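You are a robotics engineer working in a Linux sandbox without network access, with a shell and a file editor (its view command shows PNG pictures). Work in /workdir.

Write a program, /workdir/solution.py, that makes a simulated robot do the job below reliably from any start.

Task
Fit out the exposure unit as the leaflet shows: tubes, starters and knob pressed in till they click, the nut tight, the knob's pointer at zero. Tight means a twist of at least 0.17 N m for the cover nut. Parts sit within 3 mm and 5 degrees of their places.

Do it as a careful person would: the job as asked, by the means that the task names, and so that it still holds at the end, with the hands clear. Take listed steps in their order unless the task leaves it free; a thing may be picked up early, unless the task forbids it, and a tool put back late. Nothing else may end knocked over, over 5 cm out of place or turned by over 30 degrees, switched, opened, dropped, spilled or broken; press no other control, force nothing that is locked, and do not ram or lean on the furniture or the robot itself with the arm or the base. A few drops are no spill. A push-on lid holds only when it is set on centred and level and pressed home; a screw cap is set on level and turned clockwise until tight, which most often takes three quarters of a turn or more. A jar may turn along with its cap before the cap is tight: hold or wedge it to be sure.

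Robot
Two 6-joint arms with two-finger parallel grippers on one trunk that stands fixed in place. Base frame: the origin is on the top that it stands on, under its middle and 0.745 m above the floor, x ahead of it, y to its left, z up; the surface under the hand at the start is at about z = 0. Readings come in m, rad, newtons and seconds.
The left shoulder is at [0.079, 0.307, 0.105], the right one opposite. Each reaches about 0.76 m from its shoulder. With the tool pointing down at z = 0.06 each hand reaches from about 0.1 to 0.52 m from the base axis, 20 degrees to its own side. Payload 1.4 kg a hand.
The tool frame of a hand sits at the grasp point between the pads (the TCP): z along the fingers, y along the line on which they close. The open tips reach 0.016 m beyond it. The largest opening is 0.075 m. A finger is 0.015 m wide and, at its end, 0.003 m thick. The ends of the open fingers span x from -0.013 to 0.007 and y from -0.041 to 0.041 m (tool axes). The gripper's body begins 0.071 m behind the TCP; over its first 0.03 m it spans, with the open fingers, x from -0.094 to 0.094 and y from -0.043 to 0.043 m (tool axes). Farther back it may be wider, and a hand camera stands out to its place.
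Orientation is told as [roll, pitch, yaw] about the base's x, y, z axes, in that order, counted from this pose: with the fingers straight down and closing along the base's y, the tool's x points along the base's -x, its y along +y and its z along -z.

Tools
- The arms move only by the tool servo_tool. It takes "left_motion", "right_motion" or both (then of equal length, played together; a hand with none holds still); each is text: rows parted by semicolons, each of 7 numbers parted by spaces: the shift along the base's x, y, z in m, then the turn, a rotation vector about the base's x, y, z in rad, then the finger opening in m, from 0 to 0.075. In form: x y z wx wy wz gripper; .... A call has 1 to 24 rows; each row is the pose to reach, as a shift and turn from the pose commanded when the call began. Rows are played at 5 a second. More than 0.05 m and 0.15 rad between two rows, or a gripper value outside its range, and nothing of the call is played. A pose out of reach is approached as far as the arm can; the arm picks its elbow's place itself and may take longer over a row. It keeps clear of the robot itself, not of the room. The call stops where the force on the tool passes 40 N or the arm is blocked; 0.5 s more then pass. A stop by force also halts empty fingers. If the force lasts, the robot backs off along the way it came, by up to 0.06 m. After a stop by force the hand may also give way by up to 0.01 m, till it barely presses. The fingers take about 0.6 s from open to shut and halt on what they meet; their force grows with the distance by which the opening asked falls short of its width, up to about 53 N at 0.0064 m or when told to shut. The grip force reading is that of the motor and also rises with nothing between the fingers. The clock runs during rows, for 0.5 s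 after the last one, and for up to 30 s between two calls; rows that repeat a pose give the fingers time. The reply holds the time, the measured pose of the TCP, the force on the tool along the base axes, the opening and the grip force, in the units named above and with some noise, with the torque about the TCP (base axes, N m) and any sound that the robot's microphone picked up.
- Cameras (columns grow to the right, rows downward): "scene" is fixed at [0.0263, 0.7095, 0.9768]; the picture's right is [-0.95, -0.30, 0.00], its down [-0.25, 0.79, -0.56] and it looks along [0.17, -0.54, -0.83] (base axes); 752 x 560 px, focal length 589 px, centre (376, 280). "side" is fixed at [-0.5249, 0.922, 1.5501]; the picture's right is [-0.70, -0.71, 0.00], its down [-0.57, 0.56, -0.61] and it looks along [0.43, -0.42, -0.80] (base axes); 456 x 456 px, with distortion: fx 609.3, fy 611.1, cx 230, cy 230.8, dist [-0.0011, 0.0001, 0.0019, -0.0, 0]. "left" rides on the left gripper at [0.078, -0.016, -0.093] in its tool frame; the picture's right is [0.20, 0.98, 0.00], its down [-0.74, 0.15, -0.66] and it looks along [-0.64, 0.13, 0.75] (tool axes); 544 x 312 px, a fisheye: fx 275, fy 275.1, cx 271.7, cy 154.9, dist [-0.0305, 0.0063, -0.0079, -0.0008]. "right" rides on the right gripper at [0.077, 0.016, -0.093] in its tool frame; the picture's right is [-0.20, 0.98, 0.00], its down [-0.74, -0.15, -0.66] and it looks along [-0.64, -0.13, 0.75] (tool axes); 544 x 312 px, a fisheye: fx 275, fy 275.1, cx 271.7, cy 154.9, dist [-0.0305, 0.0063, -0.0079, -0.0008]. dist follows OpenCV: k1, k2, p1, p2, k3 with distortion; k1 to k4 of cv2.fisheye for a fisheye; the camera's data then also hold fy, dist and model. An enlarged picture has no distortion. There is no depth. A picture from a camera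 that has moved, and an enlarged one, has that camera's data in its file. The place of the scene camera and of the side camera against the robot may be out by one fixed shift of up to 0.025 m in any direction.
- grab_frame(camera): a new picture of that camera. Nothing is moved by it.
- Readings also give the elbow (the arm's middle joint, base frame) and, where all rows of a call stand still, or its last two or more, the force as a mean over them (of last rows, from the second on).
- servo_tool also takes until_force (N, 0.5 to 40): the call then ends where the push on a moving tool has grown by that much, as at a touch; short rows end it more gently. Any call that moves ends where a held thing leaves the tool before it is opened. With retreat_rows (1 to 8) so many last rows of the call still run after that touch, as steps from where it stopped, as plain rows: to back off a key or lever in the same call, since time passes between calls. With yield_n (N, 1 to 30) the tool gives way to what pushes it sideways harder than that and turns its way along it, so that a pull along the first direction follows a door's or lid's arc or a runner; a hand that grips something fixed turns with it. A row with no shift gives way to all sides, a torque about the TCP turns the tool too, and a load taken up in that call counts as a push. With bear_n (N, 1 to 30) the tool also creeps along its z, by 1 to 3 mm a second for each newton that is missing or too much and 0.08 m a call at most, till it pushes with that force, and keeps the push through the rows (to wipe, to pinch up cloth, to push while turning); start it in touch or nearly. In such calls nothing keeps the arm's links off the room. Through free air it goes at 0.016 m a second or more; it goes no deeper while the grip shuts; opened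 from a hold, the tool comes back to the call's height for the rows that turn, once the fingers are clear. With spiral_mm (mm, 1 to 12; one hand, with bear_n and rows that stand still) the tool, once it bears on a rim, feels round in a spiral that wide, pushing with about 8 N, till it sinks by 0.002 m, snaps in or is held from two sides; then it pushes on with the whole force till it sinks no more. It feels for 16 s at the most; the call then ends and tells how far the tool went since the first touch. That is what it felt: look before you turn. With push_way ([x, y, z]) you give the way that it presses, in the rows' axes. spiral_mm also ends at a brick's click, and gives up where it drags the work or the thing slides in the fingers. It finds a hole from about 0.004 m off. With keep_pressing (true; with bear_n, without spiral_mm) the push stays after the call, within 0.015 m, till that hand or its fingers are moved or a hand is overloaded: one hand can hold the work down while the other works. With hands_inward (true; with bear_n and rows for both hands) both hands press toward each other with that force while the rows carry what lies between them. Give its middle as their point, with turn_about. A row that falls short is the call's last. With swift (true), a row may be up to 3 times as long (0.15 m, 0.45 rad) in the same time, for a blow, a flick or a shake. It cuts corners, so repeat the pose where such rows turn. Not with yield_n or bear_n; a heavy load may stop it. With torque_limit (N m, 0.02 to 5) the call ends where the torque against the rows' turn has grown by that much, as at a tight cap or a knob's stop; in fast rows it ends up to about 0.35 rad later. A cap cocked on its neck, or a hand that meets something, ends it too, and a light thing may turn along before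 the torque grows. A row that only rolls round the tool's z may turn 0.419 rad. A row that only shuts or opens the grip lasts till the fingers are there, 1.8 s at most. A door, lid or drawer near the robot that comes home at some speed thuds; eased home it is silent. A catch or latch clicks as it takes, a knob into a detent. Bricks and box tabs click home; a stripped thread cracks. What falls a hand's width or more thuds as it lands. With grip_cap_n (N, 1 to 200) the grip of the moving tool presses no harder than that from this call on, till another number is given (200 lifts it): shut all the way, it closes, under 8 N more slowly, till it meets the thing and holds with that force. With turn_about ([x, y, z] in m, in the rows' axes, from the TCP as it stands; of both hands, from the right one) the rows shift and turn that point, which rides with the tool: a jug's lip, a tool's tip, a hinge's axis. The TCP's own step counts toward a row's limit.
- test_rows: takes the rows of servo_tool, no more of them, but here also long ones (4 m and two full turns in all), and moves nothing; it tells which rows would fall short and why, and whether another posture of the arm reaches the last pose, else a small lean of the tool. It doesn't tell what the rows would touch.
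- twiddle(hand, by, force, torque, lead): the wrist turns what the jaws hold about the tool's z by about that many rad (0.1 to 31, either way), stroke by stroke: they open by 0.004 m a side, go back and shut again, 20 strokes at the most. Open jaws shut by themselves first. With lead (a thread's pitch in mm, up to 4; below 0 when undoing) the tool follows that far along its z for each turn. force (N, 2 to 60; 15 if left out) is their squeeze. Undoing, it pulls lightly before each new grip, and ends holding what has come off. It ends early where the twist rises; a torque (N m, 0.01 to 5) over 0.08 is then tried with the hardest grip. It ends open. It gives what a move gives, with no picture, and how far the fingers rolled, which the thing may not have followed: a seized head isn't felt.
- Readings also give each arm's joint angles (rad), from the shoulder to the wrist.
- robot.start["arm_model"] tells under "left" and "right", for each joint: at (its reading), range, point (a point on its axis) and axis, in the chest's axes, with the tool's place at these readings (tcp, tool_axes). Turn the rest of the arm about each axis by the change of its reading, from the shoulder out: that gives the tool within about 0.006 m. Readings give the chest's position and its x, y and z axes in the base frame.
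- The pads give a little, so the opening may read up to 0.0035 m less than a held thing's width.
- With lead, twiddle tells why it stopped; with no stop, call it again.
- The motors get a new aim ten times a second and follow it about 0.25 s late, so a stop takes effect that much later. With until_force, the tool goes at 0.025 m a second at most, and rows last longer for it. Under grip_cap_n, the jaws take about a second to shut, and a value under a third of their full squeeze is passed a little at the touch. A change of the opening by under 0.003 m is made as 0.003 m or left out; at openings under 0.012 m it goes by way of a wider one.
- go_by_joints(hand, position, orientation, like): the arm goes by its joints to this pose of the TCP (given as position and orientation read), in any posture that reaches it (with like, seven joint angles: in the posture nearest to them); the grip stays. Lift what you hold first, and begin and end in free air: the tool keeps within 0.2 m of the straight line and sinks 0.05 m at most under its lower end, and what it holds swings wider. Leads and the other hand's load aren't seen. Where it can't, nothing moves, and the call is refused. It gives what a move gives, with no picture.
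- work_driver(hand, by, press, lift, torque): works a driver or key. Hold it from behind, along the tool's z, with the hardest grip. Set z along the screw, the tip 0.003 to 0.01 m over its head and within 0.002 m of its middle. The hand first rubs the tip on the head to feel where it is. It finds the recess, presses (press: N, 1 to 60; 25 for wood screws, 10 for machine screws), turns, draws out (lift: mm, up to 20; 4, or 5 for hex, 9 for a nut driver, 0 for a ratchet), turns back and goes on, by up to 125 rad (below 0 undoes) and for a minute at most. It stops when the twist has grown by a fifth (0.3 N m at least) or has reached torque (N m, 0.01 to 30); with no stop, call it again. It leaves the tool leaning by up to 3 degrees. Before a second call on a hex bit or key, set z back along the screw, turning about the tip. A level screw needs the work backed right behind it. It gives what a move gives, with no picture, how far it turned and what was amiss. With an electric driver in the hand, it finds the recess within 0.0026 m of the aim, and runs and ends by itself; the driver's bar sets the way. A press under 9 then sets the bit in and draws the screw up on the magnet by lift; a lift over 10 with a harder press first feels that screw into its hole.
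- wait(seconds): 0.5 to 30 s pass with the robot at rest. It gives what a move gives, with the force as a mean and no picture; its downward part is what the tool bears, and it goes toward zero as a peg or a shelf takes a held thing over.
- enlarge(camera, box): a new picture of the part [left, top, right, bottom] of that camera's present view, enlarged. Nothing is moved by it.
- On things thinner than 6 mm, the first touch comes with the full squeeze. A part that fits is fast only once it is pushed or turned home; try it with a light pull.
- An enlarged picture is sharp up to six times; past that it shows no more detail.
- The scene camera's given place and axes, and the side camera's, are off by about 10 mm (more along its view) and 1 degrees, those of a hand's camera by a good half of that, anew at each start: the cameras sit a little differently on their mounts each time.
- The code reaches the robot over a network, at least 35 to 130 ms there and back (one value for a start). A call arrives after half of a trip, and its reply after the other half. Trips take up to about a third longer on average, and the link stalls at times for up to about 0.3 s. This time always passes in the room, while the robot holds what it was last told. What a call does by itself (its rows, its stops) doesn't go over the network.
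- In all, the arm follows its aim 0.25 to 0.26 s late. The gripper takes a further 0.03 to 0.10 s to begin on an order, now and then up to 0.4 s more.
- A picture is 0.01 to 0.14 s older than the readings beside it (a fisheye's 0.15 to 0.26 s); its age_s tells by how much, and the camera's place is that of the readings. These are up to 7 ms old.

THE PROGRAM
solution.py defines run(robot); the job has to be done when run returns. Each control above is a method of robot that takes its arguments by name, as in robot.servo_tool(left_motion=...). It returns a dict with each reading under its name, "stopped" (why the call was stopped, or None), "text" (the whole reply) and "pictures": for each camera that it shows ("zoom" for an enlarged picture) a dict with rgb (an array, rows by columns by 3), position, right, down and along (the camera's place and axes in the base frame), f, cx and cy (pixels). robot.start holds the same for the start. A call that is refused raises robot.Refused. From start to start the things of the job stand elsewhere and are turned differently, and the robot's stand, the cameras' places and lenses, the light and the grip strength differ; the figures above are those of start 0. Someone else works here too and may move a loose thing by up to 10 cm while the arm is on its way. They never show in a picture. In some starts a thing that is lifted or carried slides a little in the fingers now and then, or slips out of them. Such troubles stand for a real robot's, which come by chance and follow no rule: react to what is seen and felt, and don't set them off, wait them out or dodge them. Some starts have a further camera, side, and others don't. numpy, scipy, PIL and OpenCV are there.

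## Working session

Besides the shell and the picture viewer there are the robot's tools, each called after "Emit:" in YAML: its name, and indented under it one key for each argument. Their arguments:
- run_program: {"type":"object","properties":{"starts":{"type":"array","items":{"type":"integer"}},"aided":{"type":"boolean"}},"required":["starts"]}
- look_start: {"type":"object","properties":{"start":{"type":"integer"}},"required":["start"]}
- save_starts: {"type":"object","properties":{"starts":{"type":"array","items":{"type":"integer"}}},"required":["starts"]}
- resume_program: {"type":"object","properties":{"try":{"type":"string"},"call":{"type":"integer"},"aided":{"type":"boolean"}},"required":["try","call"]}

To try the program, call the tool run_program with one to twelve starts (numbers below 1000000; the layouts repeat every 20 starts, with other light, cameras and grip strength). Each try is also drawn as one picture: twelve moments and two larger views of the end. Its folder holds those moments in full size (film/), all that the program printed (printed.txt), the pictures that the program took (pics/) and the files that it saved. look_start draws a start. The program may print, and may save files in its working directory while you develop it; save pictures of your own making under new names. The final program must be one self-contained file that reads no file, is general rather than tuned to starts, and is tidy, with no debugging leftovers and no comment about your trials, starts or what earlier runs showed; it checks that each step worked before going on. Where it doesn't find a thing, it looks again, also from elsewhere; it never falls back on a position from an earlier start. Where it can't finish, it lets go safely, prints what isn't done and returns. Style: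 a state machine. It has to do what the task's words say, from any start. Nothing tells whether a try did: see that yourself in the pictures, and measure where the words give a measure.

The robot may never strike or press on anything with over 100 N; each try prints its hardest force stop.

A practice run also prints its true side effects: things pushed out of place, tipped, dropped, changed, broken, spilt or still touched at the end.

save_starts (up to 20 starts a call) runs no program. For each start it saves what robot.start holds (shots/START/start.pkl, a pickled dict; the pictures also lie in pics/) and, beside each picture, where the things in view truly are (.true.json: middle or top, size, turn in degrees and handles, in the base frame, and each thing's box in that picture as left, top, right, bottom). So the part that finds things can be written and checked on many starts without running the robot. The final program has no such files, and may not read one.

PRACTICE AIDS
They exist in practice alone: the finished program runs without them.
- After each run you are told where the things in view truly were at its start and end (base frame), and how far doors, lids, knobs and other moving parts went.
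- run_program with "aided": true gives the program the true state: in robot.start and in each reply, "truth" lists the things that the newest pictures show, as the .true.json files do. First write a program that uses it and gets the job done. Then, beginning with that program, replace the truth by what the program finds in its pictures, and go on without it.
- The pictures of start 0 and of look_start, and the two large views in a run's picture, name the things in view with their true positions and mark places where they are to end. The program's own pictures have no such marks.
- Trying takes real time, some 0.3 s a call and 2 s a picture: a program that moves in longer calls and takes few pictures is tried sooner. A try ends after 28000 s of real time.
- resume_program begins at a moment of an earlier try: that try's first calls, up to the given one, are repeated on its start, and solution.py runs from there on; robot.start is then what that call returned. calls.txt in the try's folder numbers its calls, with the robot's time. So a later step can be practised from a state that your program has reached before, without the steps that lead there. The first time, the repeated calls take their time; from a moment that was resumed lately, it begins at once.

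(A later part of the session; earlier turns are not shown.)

Emit:
run_program:
  starts: [28,29,30,31,35,36,37,38]
  aided: true

```text
start 28: the program ran to its end; ended at 1352 s after 595 calls; force stops 0; side effects: none; picture: runs/014_start28/film.png
truly, at the start (base frame, m): reflector middle [0.467, -0.283, 0.021], turned -108.0 degrees; timer cover middle [0.44, -0.067, 0.022], turned -90.0 degrees; framed pane middle [0.544, 0.534, 0.018], turned -121.0 degrees; cover nut middle [0.188, -0.075, 0.017], turned 163.0 degrees; timer knob middle [0.235, -0.225, 0.018], turned -160.0 degrees; ultraviolet tube middle [0.216, 0.475, 0.028], turned -90.0 degrees; lamp starter middle [0.289, -0.071, 0.02], turned 163.0 degrees; ultraviolet tube middle [0.252, 0.475, 0.028], turned -90.0 degrees; lamp starter middle [0.295, -0.179, 0.027], turned -90.0 degrees; ultraviolet tube middle [0.288, 0.475, 0.028], turned -90.0 degrees; lamp starter middle [0.295, -0.233, 0.027], turned -90.0 degrees; ultraviolet tube middle [0.324, 0.475, 0.028], turned -90.0 degrees; lamp starter middle [0.253, -0.292, 0.02], turned -46.0 degrees; tube rest middle [0.27, 0.475, 0.018], turned -90.0 degrees; exposure unit middle [0.38, 0.15, 0.042], turned -90.0 degrees; exposure unit job board middle [0.47, 0.15, 0.005], turned -90.0 degrees
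truly, at the end (base frame, m): reflector middle [0.467, -0.283, 0.021], turned -108.0 degrees; timer cover middle [0.38, 0.029, 0.069], turned -89.0 degrees; framed pane middle [0.544, 0.534, 0.018], turned -121.0 degrees; cover nut middle [0.381, 0.029, 0.078], turned 6.0 degrees; timer knob middle [0.324, 0.028, 0.074], turned -90.0 degrees; ultraviolet tube middle [0.216, 0.475, 0.028], turned -90.0 degrees; lamp starter middle [0.288, -0.073, 0.02], turned -108.0 degrees; ultraviolet tube middle [0.252, 0.475, 0.028], turned -90.0 degrees; lamp starter middle [0.295, -0.179, 0.027], turned -90.0 degrees; ultraviolet tube middle [0.288, 0.475, 0.028], turned -90.0 degrees; lamp starter middle [0.295, -0.233, 0.027], turned -90.0 degrees; ultraviolet tube middle [0.324, 0.475, 0.028], turned -90.0 degrees; lamp starter middle [0.252, -0.293, 0.02], turned -135.0 degrees; tube rest middle [0.27, 0.475, 0.018], turned -90.0 degrees; exposure unit middle [0.381, 0.151, 0.042], turned -90.0 degrees; exposure unit job board middle [0.47, 0.15, 0.005], turned -90.0 degrees
Setback: something is under the right hand.
Setback: something is under the right hand.
Not fitted: reflector (1), tube (4), starter (4), pane (1)
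calls 595 t 1352 cpu 230 mem 334

start 29: the program ran to its end; ended at 1447 s after 644 calls; force stops 0; side effects: none; picture: runs/014_start29/film.png
truly, at the start (base frame, m): reflector middle [0.503, -0.334, 0.021], turned -97.0 degrees; timer cover middle [0.44, -0.167, 0.022], turned -90.0 degrees; framed pane middle [0.506, 0.451, 0.018], turned -166.0 degrees; cover nut middle [0.203, -0.161, 0.017], turned 140.0 degrees; timer knob middle [0.241, -0.295, 0.018], turned -145.0 degrees; ultraviolet tube middle [0.216, 0.375, 0.028], turned -90.0 degrees; lamp starter middle [0.26, -0.161, 0.02], turned -169.0 degrees; ultraviolet tube middle [0.252, 0.375, 0.028], turned -90.0 degrees; lamp starter middle [0.337, -0.241, 0.02], turned -154.0 degrees; ultraviolet tube middle [0.288, 0.375, 0.028], turned -90.0 degrees; lamp starter middle [0.295, -0.333, 0.027], turned -90.0 degrees; ultraviolet tube middle [0.324, 0.375, 0.028], turned -90.0 degrees; lamp starter middle [0.26, -0.38, 0.02], turned 117.0 degrees; tube rest middle [0.27, 0.375, 0.018], turned -90.0 degrees; exposure unit middle [0.38, 0.05, 0.042], turned -90.0 degrees; exposure unit job board middle [0.47, 0.05, 0.005], turned -90.0 degrees
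truly, at the end (base frame, m): reflector middle [0.503, -0.334, 0.021], turned -97.0 degrees; timer cover middle [0.381, -0.072, 0.069], turned -90.0 degrees; framed pane middle [0.506, 0.451, 0.018], turned -166.0 degrees; cover nut middle [0.38, -0.072, 0.078], turned 98.0 degrees; timer knob middle [0.325, -0.072, 0.074], turned -89.0 degrees; ultraviolet tube middle [0.216, 0.375, 0.028], turned -90.0 degrees; lamp starter middle [0.26, -0.159, 0.02], turned 103.0 degrees; ultraviolet tube middle [0.252, 0.375, 0.028], turned -90.0 degrees; lamp starter middle [0.336, -0.24, 0.02], turned 117.0 degrees; ultraviolet tube middle [0.288, 0.375, 0.028], turned -90.0 degrees; lamp starter middle [0.295, -0.333, 0.027], turned -90.0 degrees; ultraviolet tube middle [0.324, 0.375, 0.028], turned -90.0 degrees; lamp starter middle [0.258, -0.381, 0.02], turned -154.0 degrees; tube rest middle [0.27, 0.375, 0.018], turned -90.0 degrees; exposure unit middle [0.38, 0.05, 0.042], turned -90.0 degrees; exposure unit job board middle [0.47, 0.05, 0.005], turned -90.0 degrees
Setback: no way was found to grip the knob.
Not fitted: reflector (1), tube (4), starter (4), pane (1)
calls 644 t 1447 cpu 211 mem 201

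start 30: the program ran to its end; ended at 1457 s after 636 calls; force stops 0; side effects: none; picture: runs/014_start30/film.png
truly, at the start (base frame, m): reflector middle [0.491, -0.319, 0.021], turned 90.0 degrees; timer cover middle [0.44, -0.167, 0.022], turned -90.0 degrees; framed pane middle [0.508, 0.469, 0.018], turned -59.0 degrees; cover nut middle [0.227, -0.163, 0.017], turned 156.0 degrees; timer knob middle [0.223, -0.31, 0.018], turned 108.0 degrees; ultraviolet tube middle [0.216, 0.375, 0.028], turned -90.0 degrees; lamp starter middle [0.252, -0.233, 0.02], turned -23.0 degrees; ultraviolet tube middle [0.252, 0.375, 0.028], turned -90.0 degrees; lamp starter middle [0.295, -0.279, 0.027], turned -90.0 degrees; ultraviolet tube middle [0.288, 0.375, 0.028], turned -90.0 degrees; lamp starter middle [0.295, -0.333, 0.027], turned -90.0 degrees; ultraviolet tube middle [0.324, 0.375, 0.028], turned -90.0 degrees; lamp starter middle [0.264, -0.403, 0.02], turned 31.0 degrees; tube rest middle [0.27, 0.375, 0.018], turned -90.0 degrees; exposure unit middle [0.38, 0.05, 0.042], turned -90.0 degrees; exposure unit job board middle [0.47, 0.05, 0.005], turned -90.0 degrees
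truly, at the end (base frame, m): reflector middle [0.491, -0.319, 0.021], turned 90.0 degrees; timer cover middle [0.38, -0.071, 0.069], turned -90.0 degrees; framed pane middle [0.508, 0.469, 0.018], turned -59.0 degrees; cover nut middle [0.381, -0.072, 0.078], turned 143.0 degrees; timer knob middle [0.324, -0.071, 0.074], turned -90.0 degrees; ultraviolet tube middle [0.216, 0.375, 0.028], turned -90.0 degrees; lamp starter middle [0.252, -0.235, 0.02], turned -112.0 degrees; ultraviolet tube middle [0.252, 0.375, 0.028], turned -90.0 degrees; lamp starter middle [0.295, -0.279, 0.027], turned -90.0 degrees; ultraviolet tube middle [0.288, 0.375, 0.028], turned -90.0 degrees; lamp starter middle [0.295, -0.333, 0.027], turned -90.0 degrees; ultraviolet tube middle [0.324, 0.375, 0.028], turned -90.0 degrees; lamp starter middle [0.263, -0.402, 0.02], turned 119.0 degrees; tube rest middle [0.27, 0.375, 0.018], turned -90.0 degrees; exposure unit middle [0.381, 0.05, 0.042], turned -90.0 degrees
Setback: no way was found to grip the knob.
Setback: no way was found to grip the knob.
Not fitted: reflector (1), tube (4), starter (4), pane (1)
calls 636 t 1457 cpu 197 mem 202

start 31: the program ran to its end; ended at 3084 s after 1276 calls; force stops 0; side effects: uv case was pushed out of place; picture: runs/014_start31/film.png
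truly, at the start (base frame, m): reflector middle [0.523, -0.155, 0.021], turned 17.0 degrees; timer cover middle [0.44, 0.033, 0.022], turned -90.0 degrees; framed pane middle [0.549, 0.613, 0.018], turned 90.0 degrees; cover nut middle [0.209, -0.027, 0.017], turned 65.0 degrees; timer knob middle [0.235, -0.159, 0.018], turned 100.0 degrees; ultraviolet tube middle [0.216, 0.575, 0.028], turned -90.0 degrees; lamp starter middle [0.266, 0.048, 0.02], turned -16.0 degrees; ultraviolet tube middle [0.252, 0.575, 0.028], turned -90.0 degrees; lamp starter middle [0.339, -0.087, 0.02], turned 0.0 degrees; ultraviolet tube middle [0.288, 0.575, 0.028], turned -90.0 degrees; lamp starter middle [0.295, -0.133, 0.027], turned -90.0 degrees; ultraviolet tube middle [0.324, 0.575, 0.028], turned -90.0 degrees; lamp starter middle [0.329, -0.19, 0.02], turned -154.0 degrees; exposure unit middle [0.38, 0.25, 0.042], turned -90.0 degrees; exposure unit job board middle [0.47, 0.25, 0.005], turned -90.0 degrees; exposure unit leaflet middle [0.651, 0.25, 0.142], turned -90.0 degrees
truly, at the end (base frame, m): reflector middle [0.523, -0.155, 0.021], turned 17.0 degrees; timer cover middle [0.295, 0.041, 0.069], turned -103.0 degrees; framed pane middle [0.549, 0.613, 0.018], turned 90.0 degrees; cover nut middle [0.374, 0.131, 0.023], turned -117.0 degrees; timer knob middle [0.32, 0.136, 0.024], turned -97.0 degrees; ultraviolet tube middle [0.216, 0.575, 0.028], turned -90.0 degrees; lamp starter middle [0.255, -0.033, 0.02], turned -97.0 degrees; ultraviolet tube middle [0.252, 0.575, 0.028], turned -90.0 degrees; lamp starter middle [0.339, -0.089, 0.02], turned -89.0 degrees; ultraviolet tube middle [0.288, 0.575, 0.028], turned -90.0 degrees; lamp starter middle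 [0.295, -0.133, 0.027], turned -90.0 degrees; ultraviolet tube middle [0.324, 0.575, 0.028], turned -90.0 degrees; lamp starter middle [0.328, -0.188, 0.02], turned 117.0 degrees; tube rest middle [0.27, 0.575, 0.018], turned -90.0 degrees; exposure unit middle [0.323, 0.161, 0.042], turned -103.0 degrees; exposure unit job board middle [0.47, 0.25, 0.005], turned -90.0 degrees
Setback: the timer cover is not where it was.
Setback: the left arm was stopped: stopped in row 8 (left hand): the arm was blocked; the commanded pose is now the measured one.
Setback: something is under the left hand.
Setback: no nut was found.
Setback: the knob did not click.
Setback: the knob did not click.
Setback: no knob was found.
Setback: no knob was found.
Setback: no knob was found.
Setback: no knob was found.
Setback: no knob was found.
Setback: the knob is not where it was.
Setback: no knob was found.
Setback: no knob was found.
Not fitted: reflector (1), tube (4), starter (4), knob (1), pane (1)
calls 1276 t 3084 cpu 496 mem 207

start 35: the program ran to its end; ended at 1594 s after 687 calls; force stops 0; side effects: none; picture: runs/014_start35/film.png
truly, at the start (base frame, m): reflector middle [0.458, -0.184, 0.021], turned 94.0 degrees; timer cover middle [0.44, 0.033, 0.022], turned -90.0 degrees; framed pane middle [0.462, 0.586, 0.018], turned -90.0 degrees; cover nut middle [0.172, 0.034, 0.011], turned 91.0 degrees; timer knob middle [0.236, -0.094, 0.018], turned 156.0 degrees; ultraviolet tube middle [0.216, 0.575, 0.028], turned -90.0 degrees; lamp starter middle [0.251, 0.036, 0.02], turned -140.0 degrees; ultraviolet tube middle [0.252, 0.575, 0.028], turned -90.0 degrees; lamp starter middle [0.295, -0.079, 0.027], turned -90.0 degrees; ultraviolet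 tube middle [0.288, 0.575, 0.028], turned -90.0 degrees; lamp starter middle [0.295, -0.133, 0.027], turned -90.0 degrees; ultraviolet tube middle [0.324, 0.575, 0.028], turned -90.0 degrees; lamp starter middle [0.284, -0.183, 0.02], turned -84.0 degrees; exposure unit middle [0.38, 0.25, 0.042], turned -90.0 degrees; exposure unit job board middle [0.47, 0.25, 0.005], turned -90.0 degrees; exposure unit leaflet middle [0.651, 0.25, 0.142], turned -90.0 degrees
truly, at the end (base frame, m): reflector middle [0.458, -0.184, 0.021], turned 94.0 degrees; timer cover middle [0.38, 0.127, 0.069], turned -89.0 degrees; framed pane middle [0.462, 0.586, 0.018], turned -90.0 degrees; cover nut middle [0.381, 0.127, 0.078], turned -8.0 degrees; timer knob middle [0.324, 0.127, 0.074], turned -90.0 degrees; ultraviolet tube middle [0.216, 0.575, 0.028], turned -90.0 degrees; lamp starter middle [0.25, 0.037, 0.02], turned 135.0 degrees; ultraviolet tube middle [0.252, 0.575, 0.028], turned -90.0 degrees; lamp starter middle [0.295, -0.079, 0.027], turned -90.0 degrees; ultraviolet tube middle [0.288, 0.575, 0.028], turned -90.0 degrees; lamp starter middle [0.295, -0.133, 0.027], turned -90.0 degrees; ultraviolet tube middle [0.324, 0.575, 0.028], turned -90.0 degrees; lamp starter middle [0.282, -0.183, 0.02], turned -169.0 degrees; tube rest middle [0.27, 0.575, 0.018], turned -90.0 degrees; exposure unit middle [0.381, 0.249, 0.042], turned -90.0 degrees; exposure unit job board middle [0.47, 0.25, 0.005], turned -90.0 degrees
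Not fitted: reflector (1), tube (4), starter (4), pane (1)
calls 687 t 1594 cpu 244 mem 190

start 36: the program ran to its end; ended at 1533 s after 664 calls; force stops 0; side effects: none; picture: runs/014_start36/film.png
truly, at the start (base frame, m): reflector middle [0.483, -0.2, 0.021], turned 92.0 degrees; timer cover middle [0.44, 0.033, 0.022], turned -90.0 degrees; framed pane middle [0.515, 0.61, 0.018], turned -91.0 degrees; cover nut middle [0.216, -0.03, 0.017], turned -113.0 degrees; timer knob middle [0.208, -0.139, 0.018], turned 5.0 degrees; ultraviolet tube middle [0.216, 0.575, 0.028], turned -90.0 degrees; lamp starter middle [0.268, 0.006, 0.02], turned -144.0 degrees; ultraviolet tube middle [0.252, 0.575, 0.028], turned -90.0 degrees; lamp starter middle [0.295, -0.079, 0.027], turned -90.0 degrees; ultraviolet tube middle [0.288, 0.575, 0.028], turned -90.0 degrees; lamp starter middle [0.302, -0.117, 0.02], turned -149.0 degrees; ultraviolet tube middle [0.324, 0.575, 0.028], turned -90.0 degrees; lamp starter middle [0.288, -0.171, 0.02], turned 43.0 degrees; exposure unit middle [0.38, 0.25, 0.042], turned -90.0 degrees; exposure unit job board middle [0.47, 0.25, 0.005], turned -90.0 degrees; exposure unit leaflet middle [0.651, 0.25, 0.142], turned -90.0 degrees
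truly, at the end (base frame, m): reflector middle [0.483, -0.2, 0.021], turned 92.0 degrees; timer cover middle [0.376, 0.128, 0.069], turned -90.0 degrees; framed pane middle [0.515, 0.61, 0.018], turned -91.0 degrees; cover nut middle [0.376, 0.128, 0.078], turned -99.0 degrees; timer knob middle [0.32, 0.129, 0.074], turned -90.0 degrees; ultraviolet tube middle [0.216, 0.575, 0.028], turned -90.0 degrees; lamp starter middle [0.267, 0.007, 0.02], turned 127.0 degrees; ultraviolet tube middle [0.252, 0.575, 0.028], turned -90.0 degrees; lamp starter middle [0.295, -0.079, 0.027], turned -90.0 degrees; ultraviolet tube middle [0.288, 0.575, 0.028], turned -90.0 degrees; lamp starter middle [0.301, -0.116, 0.02], turned 122.0 degrees; ultraviolet tube middle [0.324, 0.575, 0.028], turned -90.0 degrees; lamp starter middle [0.286, -0.169, 0.02], turned 132.0 degrees; tube rest middle [0.27, 0.575, 0.018], turned -90.0 degrees; exposure unit middle [0.378, 0.25, 0.042], turned -91.0 degrees; exposure unit job board middle [0.47, 0.25, 0.005], turned -90.0 degrees
Not fitted: reflector (1), tube (4), starter (4), pane (1)
calls 664 t 1533 cpu 254 mem 183

start 37: the program ran to its end; ended at 998 s after 426 calls; force stops 0; side effects: none; picture: runs/014_start37/film.png
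truly, at the start (base frame, m): reflector middle [0.485, -0.187, 0.021], turned 145.0 degrees; timer cover middle [0.44, 0.033, 0.022], turned -90.0 degrees; framed pane middle [0.462, 0.586, 0.018], turned -90.0 degrees; cover nut middle [0.195, -0.09, 0.017], turned 92.0 degrees; timer knob middle [0.241, -0.135, 0.018], turned -67.0 degrees; ultraviolet tube middle [0.216, 0.575, 0.028], turned -90.0 degrees; lamp starter middle [0.298, -0.038, 0.02], turned -143.0 degrees; ultraviolet tube middle [0.252, 0.575, 0.028], turned -90.0 degrees; lamp starter middle [0.295, -0.079, 0.027], turned -90.0 degrees; ultraviolet tube middle [0.288, 0.575, 0.028], turned -90.0 degrees; lamp starter middle [0.311, -0.149, 0.02], turned 44.0 degrees; ultraviolet tube middle [0.324, 0.575, 0.028], turned -90.0 degrees; lamp starter middle [0.323, -0.19, 0.02], turned -5.0 degrees; exposure unit middle [0.38, 0.25, 0.042], turned -90.0 degrees; exposure unit job board middle [0.47, 0.25, 0.005], turned -90.0 degrees; exposure unit leaflet middle [0.651, 0.25, 0.142], turned -90.0 degrees
truly, at the end (base frame, m): reflector middle [0.485, -0.187, 0.021], turned 145.0 degrees; timer cover middle [0.343, 0.135, 0.069], turned -98.0 degrees; framed pane middle [0.462, 0.586, 0.018], turned -90.0 degrees; cover nut middle [0.152, -0.179, 0.008], turned -39.0 degrees; timer knob middle [0.241, -0.135, 0.018], turned -67.0 degrees; ultraviolet tube middle [0.216, 0.575, 0.028], turned -90.0 degrees; lamp starter middle [0.298, -0.038, 0.02], turned -143.0 degrees; ultraviolet tube middle [0.252, 0.575, 0.028], turned -90.0 degrees; lamp starter middle [0.295, -0.079, 0.027], turned -90.0 degrees; ultraviolet tube middle [0.288, 0.575, 0.028], turned -90.0 degrees; lamp starter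 middle [0.311, -0.149, 0.02], turned 44.0 degrees; ultraviolet tube middle [0.324, 0.575, 0.028], turned -90.0 degrees; lamp starter middle [0.323, -0.19, 0.02], turned -5.0 degrees; tube rest middle [0.27, 0.575, 0.018], turned -90.0 degrees; exposure unit middle [0.359, 0.257, 0.042], turned -98.0 degrees; exposure unit job board middle [0.47, 0.25, 0.005], turned -90.0 degrees
Setback: something is under the left hand.
Setback: something is under the right hand.
Setback: something is under the right hand.
Setback: something is under the right hand.
Setback: the right arm has no free way.
Setback: something is under the right hand.
Setback: the right arm cannot reach there.
Setback: the right arm was stopped: stopped in row 19 (right hand): the arm was blocked (upper arm on something outside); the commanded pose is now the measured one.
Setback: the right arm has no free way.
Setback: the right arm has no free way.
Setback: the right arm has no free way.
Setback: the right arm was stopped: stopped in row 9 (right hand): the arm was blocked (forearm on something outside); the commanded pose is now the measured one.
Setback: the right arm has no free way.
Setback: the right arm was stopped: stopped in row 9 (right hand): the arm was blocked (forearm on something outside); the commanded pose is now the measured one.
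Setback: the right arm has no free way.
Not fitted: reflector (1), tube (4), starter (4), nut (1), knob (1), pane (1)
calls 426 t 998 cpu 197 mem 207

start 38: the program ran to its end; ended at 1543 s after 692 calls; force stops 0; side effects: none; picture: runs/014_start38/film.png
truly, at the start (base frame, m): reflector middle [0.431, -0.345, 0.021], turned -64.0 degrees; timer cover middle [0.39, -0.117, 0.022], turned -90.0 degrees; framed pane middle [0.412, 0.436, 0.018], turned -90.0 degrees; cover nut middle [0.147, -0.224, 0.017], turned -165.0 degrees; timer knob middle [0.185, -0.275, 0.018], turned -160.0 degrees; ultraviolet tube middle [0.166, 0.425, 0.028], turned -90.0 degrees; lamp starter middle [0.204, -0.152, 0.02], turned 138.0 degrees; ultraviolet tube middle [0.202, 0.425, 0.028], turned -90.0 degrees; lamp starter middle [0.267, -0.174, 0.02], turned -3.0 degrees; ultraviolet tube middle [0.238, 0.425, 0.028], turned -90.0 degrees; lamp starter middle [0.274, -0.252, 0.02], turned -122.0 degrees; ultraviolet tube middle [0.274, 0.425, 0.028], turned -90.0 degrees; lamp starter middle [0.264, -0.326, 0.02], turned 85.0 degrees; tube rest middle [0.22, 0.425, 0.018], turned -90.0 degrees; exposure unit middle [0.33, 0.1, 0.042], turned -90.0 degrees; exposure unit job board middle [0.42, 0.1, 0.005], turned -90.0 degrees
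truly, at the end (base frame, m): reflector middle [0.431, -0.345, 0.021], turned -64.0 degrees; timer cover middle [0.332, -0.021, 0.069], turned -90.0 degrees; framed pane middle [0.412, 0.436, 0.018], turned -90.0 degrees; cover nut middle [0.331, -0.022, 0.078], turned 37.0 degrees; timer knob middle [0.276, -0.021, 0.074], turned -90.0 degrees; ultraviolet tube middle [0.166, 0.425, 0.028], turned -90.0 degrees; lamp starter middle [0.203, -0.153, 0.02], turned -133.0 degrees; ultraviolet tube middle [0.202, 0.425, 0.028], turned -90.0 degrees; lamp starter middle [0.267, -0.172, 0.02], turned 86.0 degrees; ultraviolet tube middle [0.238, 0.425, 0.028], turned -90.0 degrees; lamp starter middle [0.272, -0.251, 0.02], turned 149.0 degrees; ultraviolet tube middle [0.274, 0.425, 0.028], turned -90.0 degrees; lamp starter middle [0.262, -0.326, 0.02], turned 173.0 degrees; tube rest middle [0.22, 0.425, 0.018], turned -90.0 degrees; exposure unit middle [0.331, 0.1, 0.042], turned -90.0 degrees; exposure unit job board middle [0.42, 0.1, 0.005], turned -90.0 degrees
Setback: the knob does not sit in its place.
Not fitted: reflector (1), tube (4), starter (4), pane (1)
calls 692 t 1543 cpu 223 mem 195
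```

```bash
cd /workdir; grep -h TRIAL runs/014_*/log.txt | awk '{k=$3; if($3=="timer"){s=$5;r=$6}else{s=$4;r=$5}; n[k" "s]++; if(r=="ok")o[k" "s]++} END{for(x in n) print x, o[x]+0, "/", n[x]}' | sort; for d in runs/014_*; do echo $d $(grep TRIAL $d/log.txt | sed 's/timer //' | awk '{printf "%s%s%s ", ($3!=p? $3":":""), $4, ($5=="ok"?"+":"-"); p=$3}'); done
```

```text
knob A 24 / 28
knob B 23 / 28
knob C 22 / 28
nut A 21 / 25
nut B 24 / 24
nut C 22 / 22
timer A 21 / 31
timer B 23 / 31
timer C 28 / 31
runs/014_start28 cover:A+ B+ C+ A- B- C- A- B- C- nut:A+ B+ C+ A- B+ knob:A- B+ C- A- B- C- A+ B- C+ A+ B- C+
runs/014_start29 cover:A+ B+ C+ A- B+ C+ A+ B+ C+ A+ B+ C+ nut:A+ B+ C+ A+ B+ C+ A+ B+ C+ A+ B+ C+ knob:A+ B+ C+ A+ B+ C+ A+ B+ C+ A+ B+ C+
runs/014_start30 cover:A- B- C+ A- B- C+ A+ B+ C+ A+ B+ C+ nut:A+ B+ C+ A+ B+ C+ A+ B+ C+ A+ B+ C+ knob:A+ B+ C+ A+ B+ C+ A+ B+ C+ A+ B+ C+
runs/014_start31 cover:A+ B+ C+ A+ B+ C+ A+ B+ C+ A+ B+ C+ nut:A- B+ C+ A+ knob:A+ B+ C+ A+ B+ C+ A+ B+ C+ A+ B+ C+
runs/014_start35 cover:A- B+ C+ A- B+ C+ A+ B+ C+ A- B- C+ nut:A+ B+ C+ A+ B+ C+ A+ B+ C+ A+ B+ C+ knob:A+ B+ C+ A+ B+ C+ A+ B+ C+ A+ B+ C-
runs/014_start36 cover:A+ B+ C+ A+ B+ C+ A+ B+ C+ A+ B+ C+ nut:A+ B+ C+ A- B+ C+ A+ B+ C+ A+ B+ C+ knob:A- B+ C- A+ B+ C- A+ B- C- A+ B- C+
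runs/014_start37 cover:A+ B+ C+ A+ B+ C+ A+ B+ C+ A- B+ C- nut:A+ B+
runs/014_start38 cover:A+ B- C+ A- B- C+ A+ B- C+ A+ B+ C+ nut:A+ B+ C+ A+ B+ C+ A- B+ C+ A+ B+ C+ knob:A- B+ C+ A+ B+ C+ A+ B+ C+ A+ B+ C+
```

```bash
cd /workdir; grep -n "TROUBLE\|STATE" runs/014_start37/log.txt | cut -c1-170 | head -40; grep -n "TROUBLE\|STATE" runs/014_start31/log.txt | cut -c1-170 | head -30
```

```text
1:[0] STATE set_up t 0 cpu 1
23:[28] STATE survey t 67 cpu 14
54:[68] STATE choose t 233 cpu 104
55:[68] STATE fetch t 233 cpu 104 timer cover left cost 1.2 (63.2 -216.8 13.0) -> (0.0 -122.0 60.0) grip (34.3 0.0 13.2) z [ 0.4067  0.     -0.9135]
218:[255] STATE seat t 628 cpu 138
229:[264] STATE release t 648 cpu 141
231:[267] STATE check t 653 cpu 141
235:[269] STATE choose t 653 cpu 142
236:[269] STATE fetch t 653 cpu 142 nut left cost 0.2 (-182.6 -344.7 8.0) -> (0.0 -122.0 67.0) grip (-2.5 0.0 11.7) z [ 0.2387 -0.1378 -0.9613]
280:[318] STATE recover t 748 cpu 154
285:[327] STATE survey t 768 cpu 157
289:[331] STATE choose t 774 cpu 158
290:[331] STATE fetch t 774 cpu 160 nut right cost 7.2 (-197.0 -335.6 11.8) -> (-118.9 -224.2 8.0) grip (5.8 0.0 9.9) z [ 0.6427 -0.0127 -0.766 ]
294:[337] TROUBLE Trouble('something is under the right hand')
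295:[337] STATE recover t 792 cpu 161
297:[340] STATE survey t 797 cpu 161
300:[344] STATE choose t 806 cpu 163
301:[344] STATE fetch t 806 cpu 165 nut right cost 11.4 (-199.5 -337.3 11.8) -> (-151.2 -305.9 9.6) grip (-10.1 0.0 7.3) z [ 0.7959 -0.0659 -0.6018]
305:[351] TROUBLE Trouble('something is under the right hand')
306:[351] STATE recover t 828 cpu 166
308:[354] STATE survey t 833 cpu 166
311:[361] STATE choose t 853 cpu 167
312:[361] STATE fetch t 853 cpu 170 nut right cost 11.2 (-192.8 -336.0 11.8) -> (-155.3 -127.5 9.6) grip (-10.1 0.0 7.3) z [ 0.6832  0.4136 -0.6018]
316:[369] TROUBLE Trouble('something is under the right hand')
317:[369] STATE recover t 880 cpu 171
319:[372] STATE survey t 884 cpu 171
320:[372] TROUBLE Trouble('the right arm has no free way')
321:[372] STATE recover t 884 cpu 173
323:[375] STATE survey t 892 cpu 173
327:[380] STATE choose t 898 cpu 175
328:[380] STATE fetch t 898 cpu 177 nut right cost 9.4 (-197.2 -336.8 11.8) -> (-139.0 -282.0 9.6) grip (-9.5 0.0 8.5) z [ 0.7187 -0.0296 -0.6947]
341:[394] STATE shift t 922 cpu 180
343:[399] TROUBLE Trouble('something is under the right hand')
344:[399] STATE recover t 938 cpu 181
350:[405] TROUBLE Trouble('the right arm was stopped: stopped in row 19 (right hand): the arm was blocked (upper arm on something outside); the commanded pose is now the 
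351:[405] STATE recover t 953 cpu 184
356:[408] STATE survey t 958 cpu 184
357:[408] TROUBLE Trouble('the right arm has no free way')
358:[408] STATE recover t 958 cpu 187
363:[411] STATE survey t 966 cpu 187
1:[0] STATE set_up t 0 cpu 1
23:[29] STATE survey t 69 cpu 14
51:[63] STATE choose t 224 cpu 106
52:[63] STATE fetch t 224 cpu 106 timer cover left cost 1.2 (60.2 -217.0 13.0) -> (0.0 -122.0 60.0) grip (34.3 0.0 13.2) z [ 0.4067  0.     -0.9135]
54:[66] TROUBLE Trouble('the timer cover is not where it was')
55:[66] STATE recover t 234 cpu 107
56:[66] STATE survey t 234 cpu 107
59:[70] STATE choose t 244 cpu 110
60:[70] STATE fetch t 244 cpu 111 timer cover left cost 0.7 (20.2 -267.1 13.0) -> (0.0 -122.0 60.0) grip (34.3 0.0 13.2) z [ 0.4067  0.     -0.9135]
229:[271] STATE seat t 737 cpu 146
240:[282] STATE release t 759 cpu 149
242:[285] STATE check t 764 cpu 149
246:[287] STATE choose t 764 cpu 150
247:[287] STATE fetch t 764 cpu 150 nut left cost 0.1 (-168.9 -280.2 8.0) -> (0.0 -122.0 67.0) grip (-2.5 0.0 11.7) z [ 0.2387 -0.1378 -0.9613]
315:[355] STATE recover t 904 cpu 168
318:[363] STATE survey t 924 cpu 170
354:[440] STATE choose t 1103 cpu 186
355:[440] TROUBLE Trouble('no nut was found')
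356:[440] STATE recover t 1103 cpu 186
357:[440] STATE survey t 1103 cpu 186
364:[452] STATE choose t 1127 cpu 191
365:[452] STATE fetch t 1127 cpu 191 nut left cost 0.8 (-80.1 -215.7 58.3) -> (0.0 -122.0 67.0) grip (-1.3 0.0 11.9) z [ 0.0984  0.0984 -0.9903]
376:[462] STATE seat t 1149 cpu 194
389:[475] STATE release t 1191 cpu 200
391:[478] STATE choose t 1196 cpu 200
392:[478] STATE fetch t 1196 cpu 200 knob left cost 1.0 (-145.1 -411.5 9.0) -> (-56.0 -122.0 64.0) grip (-2.6 -4.6 10.5) z [ 0.265   0.4589 -0.848 ]
556:[648] STATE seat t 1599 cpu 273
567:[658] STATE press t 1628 cpu 280
574:[664] TROUBLE Trouble('the knob did not click')
575:[664] STATE recover t 1638 cpu 280
```

```bash
cd /workdir; ls; wc -l src/*
```

```text
M.pkl
build.sh
calib_unit.py
calib_unit2.py
calib_views.pkl
ck.py
devlib.py
dv.py
ed.py
err1.py
err2.py
err3.py
exp1.py
exp2.py
exp3.py
exp4.py
exp5.py
expA.py
expB.py
expC.py
expD.py
expE.py
expF.py
expcommon.py
gs.py
mont.py
pics
runs
shots
solution.py
src
stairs.pkl
start0
t1.py
t10.py
t11.py
t12.py
t15.py
t2.py
t3.py
t4.py
t5.py
t6.py
t7.py
t8.py
t9.py
ta.py
tg.py
tk.py
tp.py
tr.py
   102 src/a_base.py
   356 src/b_vision.py
   173 src/c_models.py
    77 src/d_linkage.py
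    43 src/dev.py
   153 src/devtail.py
   267 src/e_arm.py
   164 src/f_plan.py
   137 src/f_search.py
   410 src/g_skills.py
   200 src/h_job.py
    36 src/kin.py
  2118 total
```

```bash
cd /workdir; sed -n 1,520p src/h_job.py
```

```text
# ---------------------------------------------------------------- the job

SWEEP = [(-0.13, -0.27), (-0.11, -0.47), (0.12, -0.41), (0.05, -0.23), (-0.11, 0.33), (0.13, 0.38), (-0.18, 0.0)]
WIDER = [(x, y) for y in np.arange(-0.55, 0.56, 0.22) for x in (-0.25, -0.04, 0.15)]


class Job(Hands):
    """The state machine. Each state is a method that gives the next one."""

    def __init__(self, robot):
        super().__init__(robot)
        self.part = self.move = self.arm = self.lost = None
        self.setbacks, self.rounds, self.ready = [], 0, False

    def run(self, state):
        while state:
            try:
                state = state()
            except (Trouble, self.robot.Refused) as trouble:
                print(f"Setback: {trouble}.")
                self.setbacks.append(self.next_kind())
                state = self.recover if self.setbacks.count(self.next_kind()) < 14 else None
        undone = [f"{kind.name} ({len(self.free_seats(kind))})" for kind in KINDS if self.free_seats(kind)]
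        print("Not fitted: " + ", ".join(undone) if undone else "The exposure unit is fitted out.")

    def next_kind(self):
        return next((kind for kind in KINDS if self.free_seats(kind)), None)

    def free_seats(self, kind):
        return [seat for seat in kind.seats if not any(part.seat is seat for part in self.parts)]

    def set_up(self):
        """Finds the unit, and from it how the arms and their cameras truly stand."""
        for arm in self.arms:
            arm.go(arm.parked)
            self.see_fingers(arm)
        for y in (0.15, -0.1, 0.4):
            for arm in self.arms:
                arm.base = pose((-0.35, -y, TABLE))
            arm = self.look_at((0, 0, 0.03), 0.27)
            fit = arm and find_unit(arm.photo())
            if fit:
                for each in self.arms:
                    each.base = inv(pose(fit.T[:3, 3] * (1, 1, 0), yaw=yaw_of(fit.T))) @ each.base
                self.calibrate(arm)
                self.calibrate(self.other(arm))
                self.ready = True
                return self.survey
        raise Trouble("the unit was not found")

    def survey(self):
        """Looks for the missing parts: where one was lost or where parts are laid out, then at what caught the eye,
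        then all over the table."""
        lost, visited = self.lost, []
        wanted = [self.next_kind()] if self.rounds else KINDS
        agenda = [(0, None, place) for place in ([lost.T[:2, 3]] if lost else SWEEP)] + [(2, None, place) for place in WIDER]
        while agenda and any(kind in wanted for kind in self.missing()):
            fellows = [lost] if lost else [part for part in self.parts if part.kind in self.missing()]
            anchor = np.mean([part.T[:2, 3] for part in fellows or self.parts[:1]] or [(0, 0)], axis=0)
            agenda.sort(key=lambda entry: entry[0] + (entry[0] == 2) * norm(entry[2] - anchor))
            _, kind, place = agenda.pop(0)
            again = sum(norm(np.subtract(place, earlier)) < 0.04 for earlier in visited)
            if kind and (again > 1 or kind not in self.missing() or self.known(kind, place)):
                continue
            visited.append(place)
            arm = self.look_at((*place, 0.01), 0.25 if kind and kind.mark else 0.3, roll=CHANCE.uniform(-1.5, 1.5) if again or self.setbacks else None)
            if arm:
                levels = (0, 0.025, 0.05) if lost and norm(place) < 0.25 else (0,)
                agenda += [(1, *lead) for lead in self.scan(arm, levels, sure=0.6 if kind and again else 0.78)]
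        return self.choose

    def choose(self):
        """Takes up the next step of the leaflet, with the part of its kind that is easiest to fit."""
        kind, plans, self.part = self.next_kind(), [], None
        self.rounds += 1
        if kind is None or self.rounds > 70:
            return self.finish
        loose = [part for part in self.parts if part.kind is kind and part.seat is None]
        inside = [part for part in loose if np.all(np.abs(part.T[:2, 3]) < UNIT.hi[:2])]
        for part in sorted(inside or loose, key=lambda part: -part.T[2, 2]):
            seats = [seat for seat in self.free_seats(kind) if kind.lies_in(part.T, seat)] or self.free_seats(kind)
            terrains = [self.terrain(arm, part) for arm in self.arms]
            move = Move(self.arms, terrains, kind, kind.tidy(part.T), seats, min(self.setbacks.count(kind), 2))
            plans.append((move.cost, move, part))
            if move.cost < 4:
                break
        if not plans:
            raise Trouble(f"no {kind.name} was found")
        cost, self.move, self.part = min(plans, key=lambda plan: plan[0])
        self.arm = self.move.arm
        if kind is NUT and NUT.lies_in(self.part.T, NUT.seats[0]):
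            return self.tighten
        if not np.isfinite(cost):
            raise Trouble(f"no way was found to grip the {kind.name}")
        return self.fetch

    def fetch(self):
        part, move = self.part, self.move
        self.grasp(part, move, trusting=bool(self.lost) and norm(part.T[:3, 3] - self.lost.T[:3, 3]) < 0.008)
        if move.seat is not None and part.kind.clicks and part.kind.lies_in(part.T, move.seat):
            return self.press
        self.heard.clear()
        self.arm.bear()
        self.arm.slide(raised(self.arm.tool, 0.04))
        self.check_hold(self.arm, move)
        return self.shift if move.seat is None else self.seat

    def shift(self):
        """Puts the part where it can be gripped better."""
        self.put_down(self.arm, self.move.end)
        return self.choose

    def seat(self):
        kind = self.part.kind
        for attempt in range(2 if kind is TUBE else 4):
            height = self.insert(self.move, 3 * attempt)
            if height < kind.home:
                return self.press if kind.clicks else self.release
            self.arm.relax()
            self.arm.slide(raised(self.arm.tool, kind.lift - height), 0.04)
        raise Trouble(f"the {kind.name} does not go in")

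    def press(self):
        self.press_home(self.arm)
        if not self.clicked():
            raise Trouble(f"the {self.part.kind.name} did not click")
        return self.release

    def release(self):
        kind = self.part.kind
        self.let_go(self.arm)
        if kind.clicks and not self.clicked():
            return self.choose
        return {NUT: self.tighten, KNOB: self.dial}.get(kind, self.check)

    def tighten(self):
        """Screws the nut down stroke by stroke until it is tight."""
        self.arm, tools = self.turning_arc(self.part, NUT.seats[0])
        self.come_round(self.arm, self.part, tools[0])
        for _ in range(10 * 72 // (len(tools) - 1)):
            if self.run_down(self.arm, tools) and self.pull_tight(self.arm, tools):
                self.let_go(self.arm)
                return self.check
        raise Trouble("the nut does not get tight")

    def dial(self):
        """Turns the knob until its pointer is at zero."""
        arm, knob, seat = self.arm, self.part, KNOB.seats[0]
        for _ in range(8):
            angle = self.see_pointer(arm, knob)
            if abs(angle) < 2 * DEG:
                return self.check
            arm, tools = self.turning_arc(knob, seat)
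            self.arm, tool, turn = arm, tools[len(tools) // 2], np.clip(-1.1 * angle, -0.04 * len(tools), 0.04 * len(tools))
            self.come_round(arm, knob, tool)
            self.pinch(arm, KNOB, KNOB.widths[0], LIGHT)
            about = pose(seat[:3, 3])
            turns = [about @ pose(yaw=a) @ inv(about) @ arm.tool for a in np.linspace(0, turn, 2 + int(abs(turn) / 0.08))[1:]]
            arm.follow(arm.links_for(np.array(turns)), free=False)
            self.let_go(arm)
            knob.T = knob.T @ pose(yaw=turn)
        raise Trouble("the knob's pointer does not come to zero")

    def check(self):
        """Makes sure by eye that the part sits in its seat, if need be from other sides."""
        part, kind = self.part, self.part.kind
        seat = NUT.seats[0] if kind is NUT else self.move.seat
        for attempt in range(3):
            if attempt:
                self.look_at(seat[:3, 3], 0.2 + kind.radius / 2, [self.arm], roll=1.5 - attempt)
            part.T, part.cov = kind.nearest(seat, part.T), spread(0.003, 3)
            if self.see_unit(self.arm, self.arm.photo()) and self.see_part(self.arm, part):
                off = gap(part.T, kind.nearest(seat, part.T))
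                if norm(off[:2]) < 0.003 and abs(off[2]) < 0.004 and norm(off[3:6 - (kind is KNOB)]) < 4 * DEG:
                    part.T, part.seat, self.lost = kind.nearest(seat, part.T), seat, None
                    return self.choose
        raise Trouble(f"the {kind.name} does not sit in its place")

    def recover(self):
        """Frees the hands, and looks anew for the part that gave trouble."""
        arm = self.arm
        if arm and arm.held and arm.width > 0.002 and not self.clicked():
            self.put_away(arm, self.move.start)
        elif arm and arm.opening < WIDE:
            self.let_go(arm)
        if self.setbacks.count(self.next_kind()) > 9:
            return self.finish
        if self.part in self.parts and self.part.seat is None:
            self.parts.remove(self.part)
            self.lost = self.part
        return self.survey if self.ready else self.set_up

    def finish(self):
        for arm in self.arms:
            self.travel(arm, arm.parked)


def run(robot):
    job = Job(robot)
    job.run(job.set_up)
```

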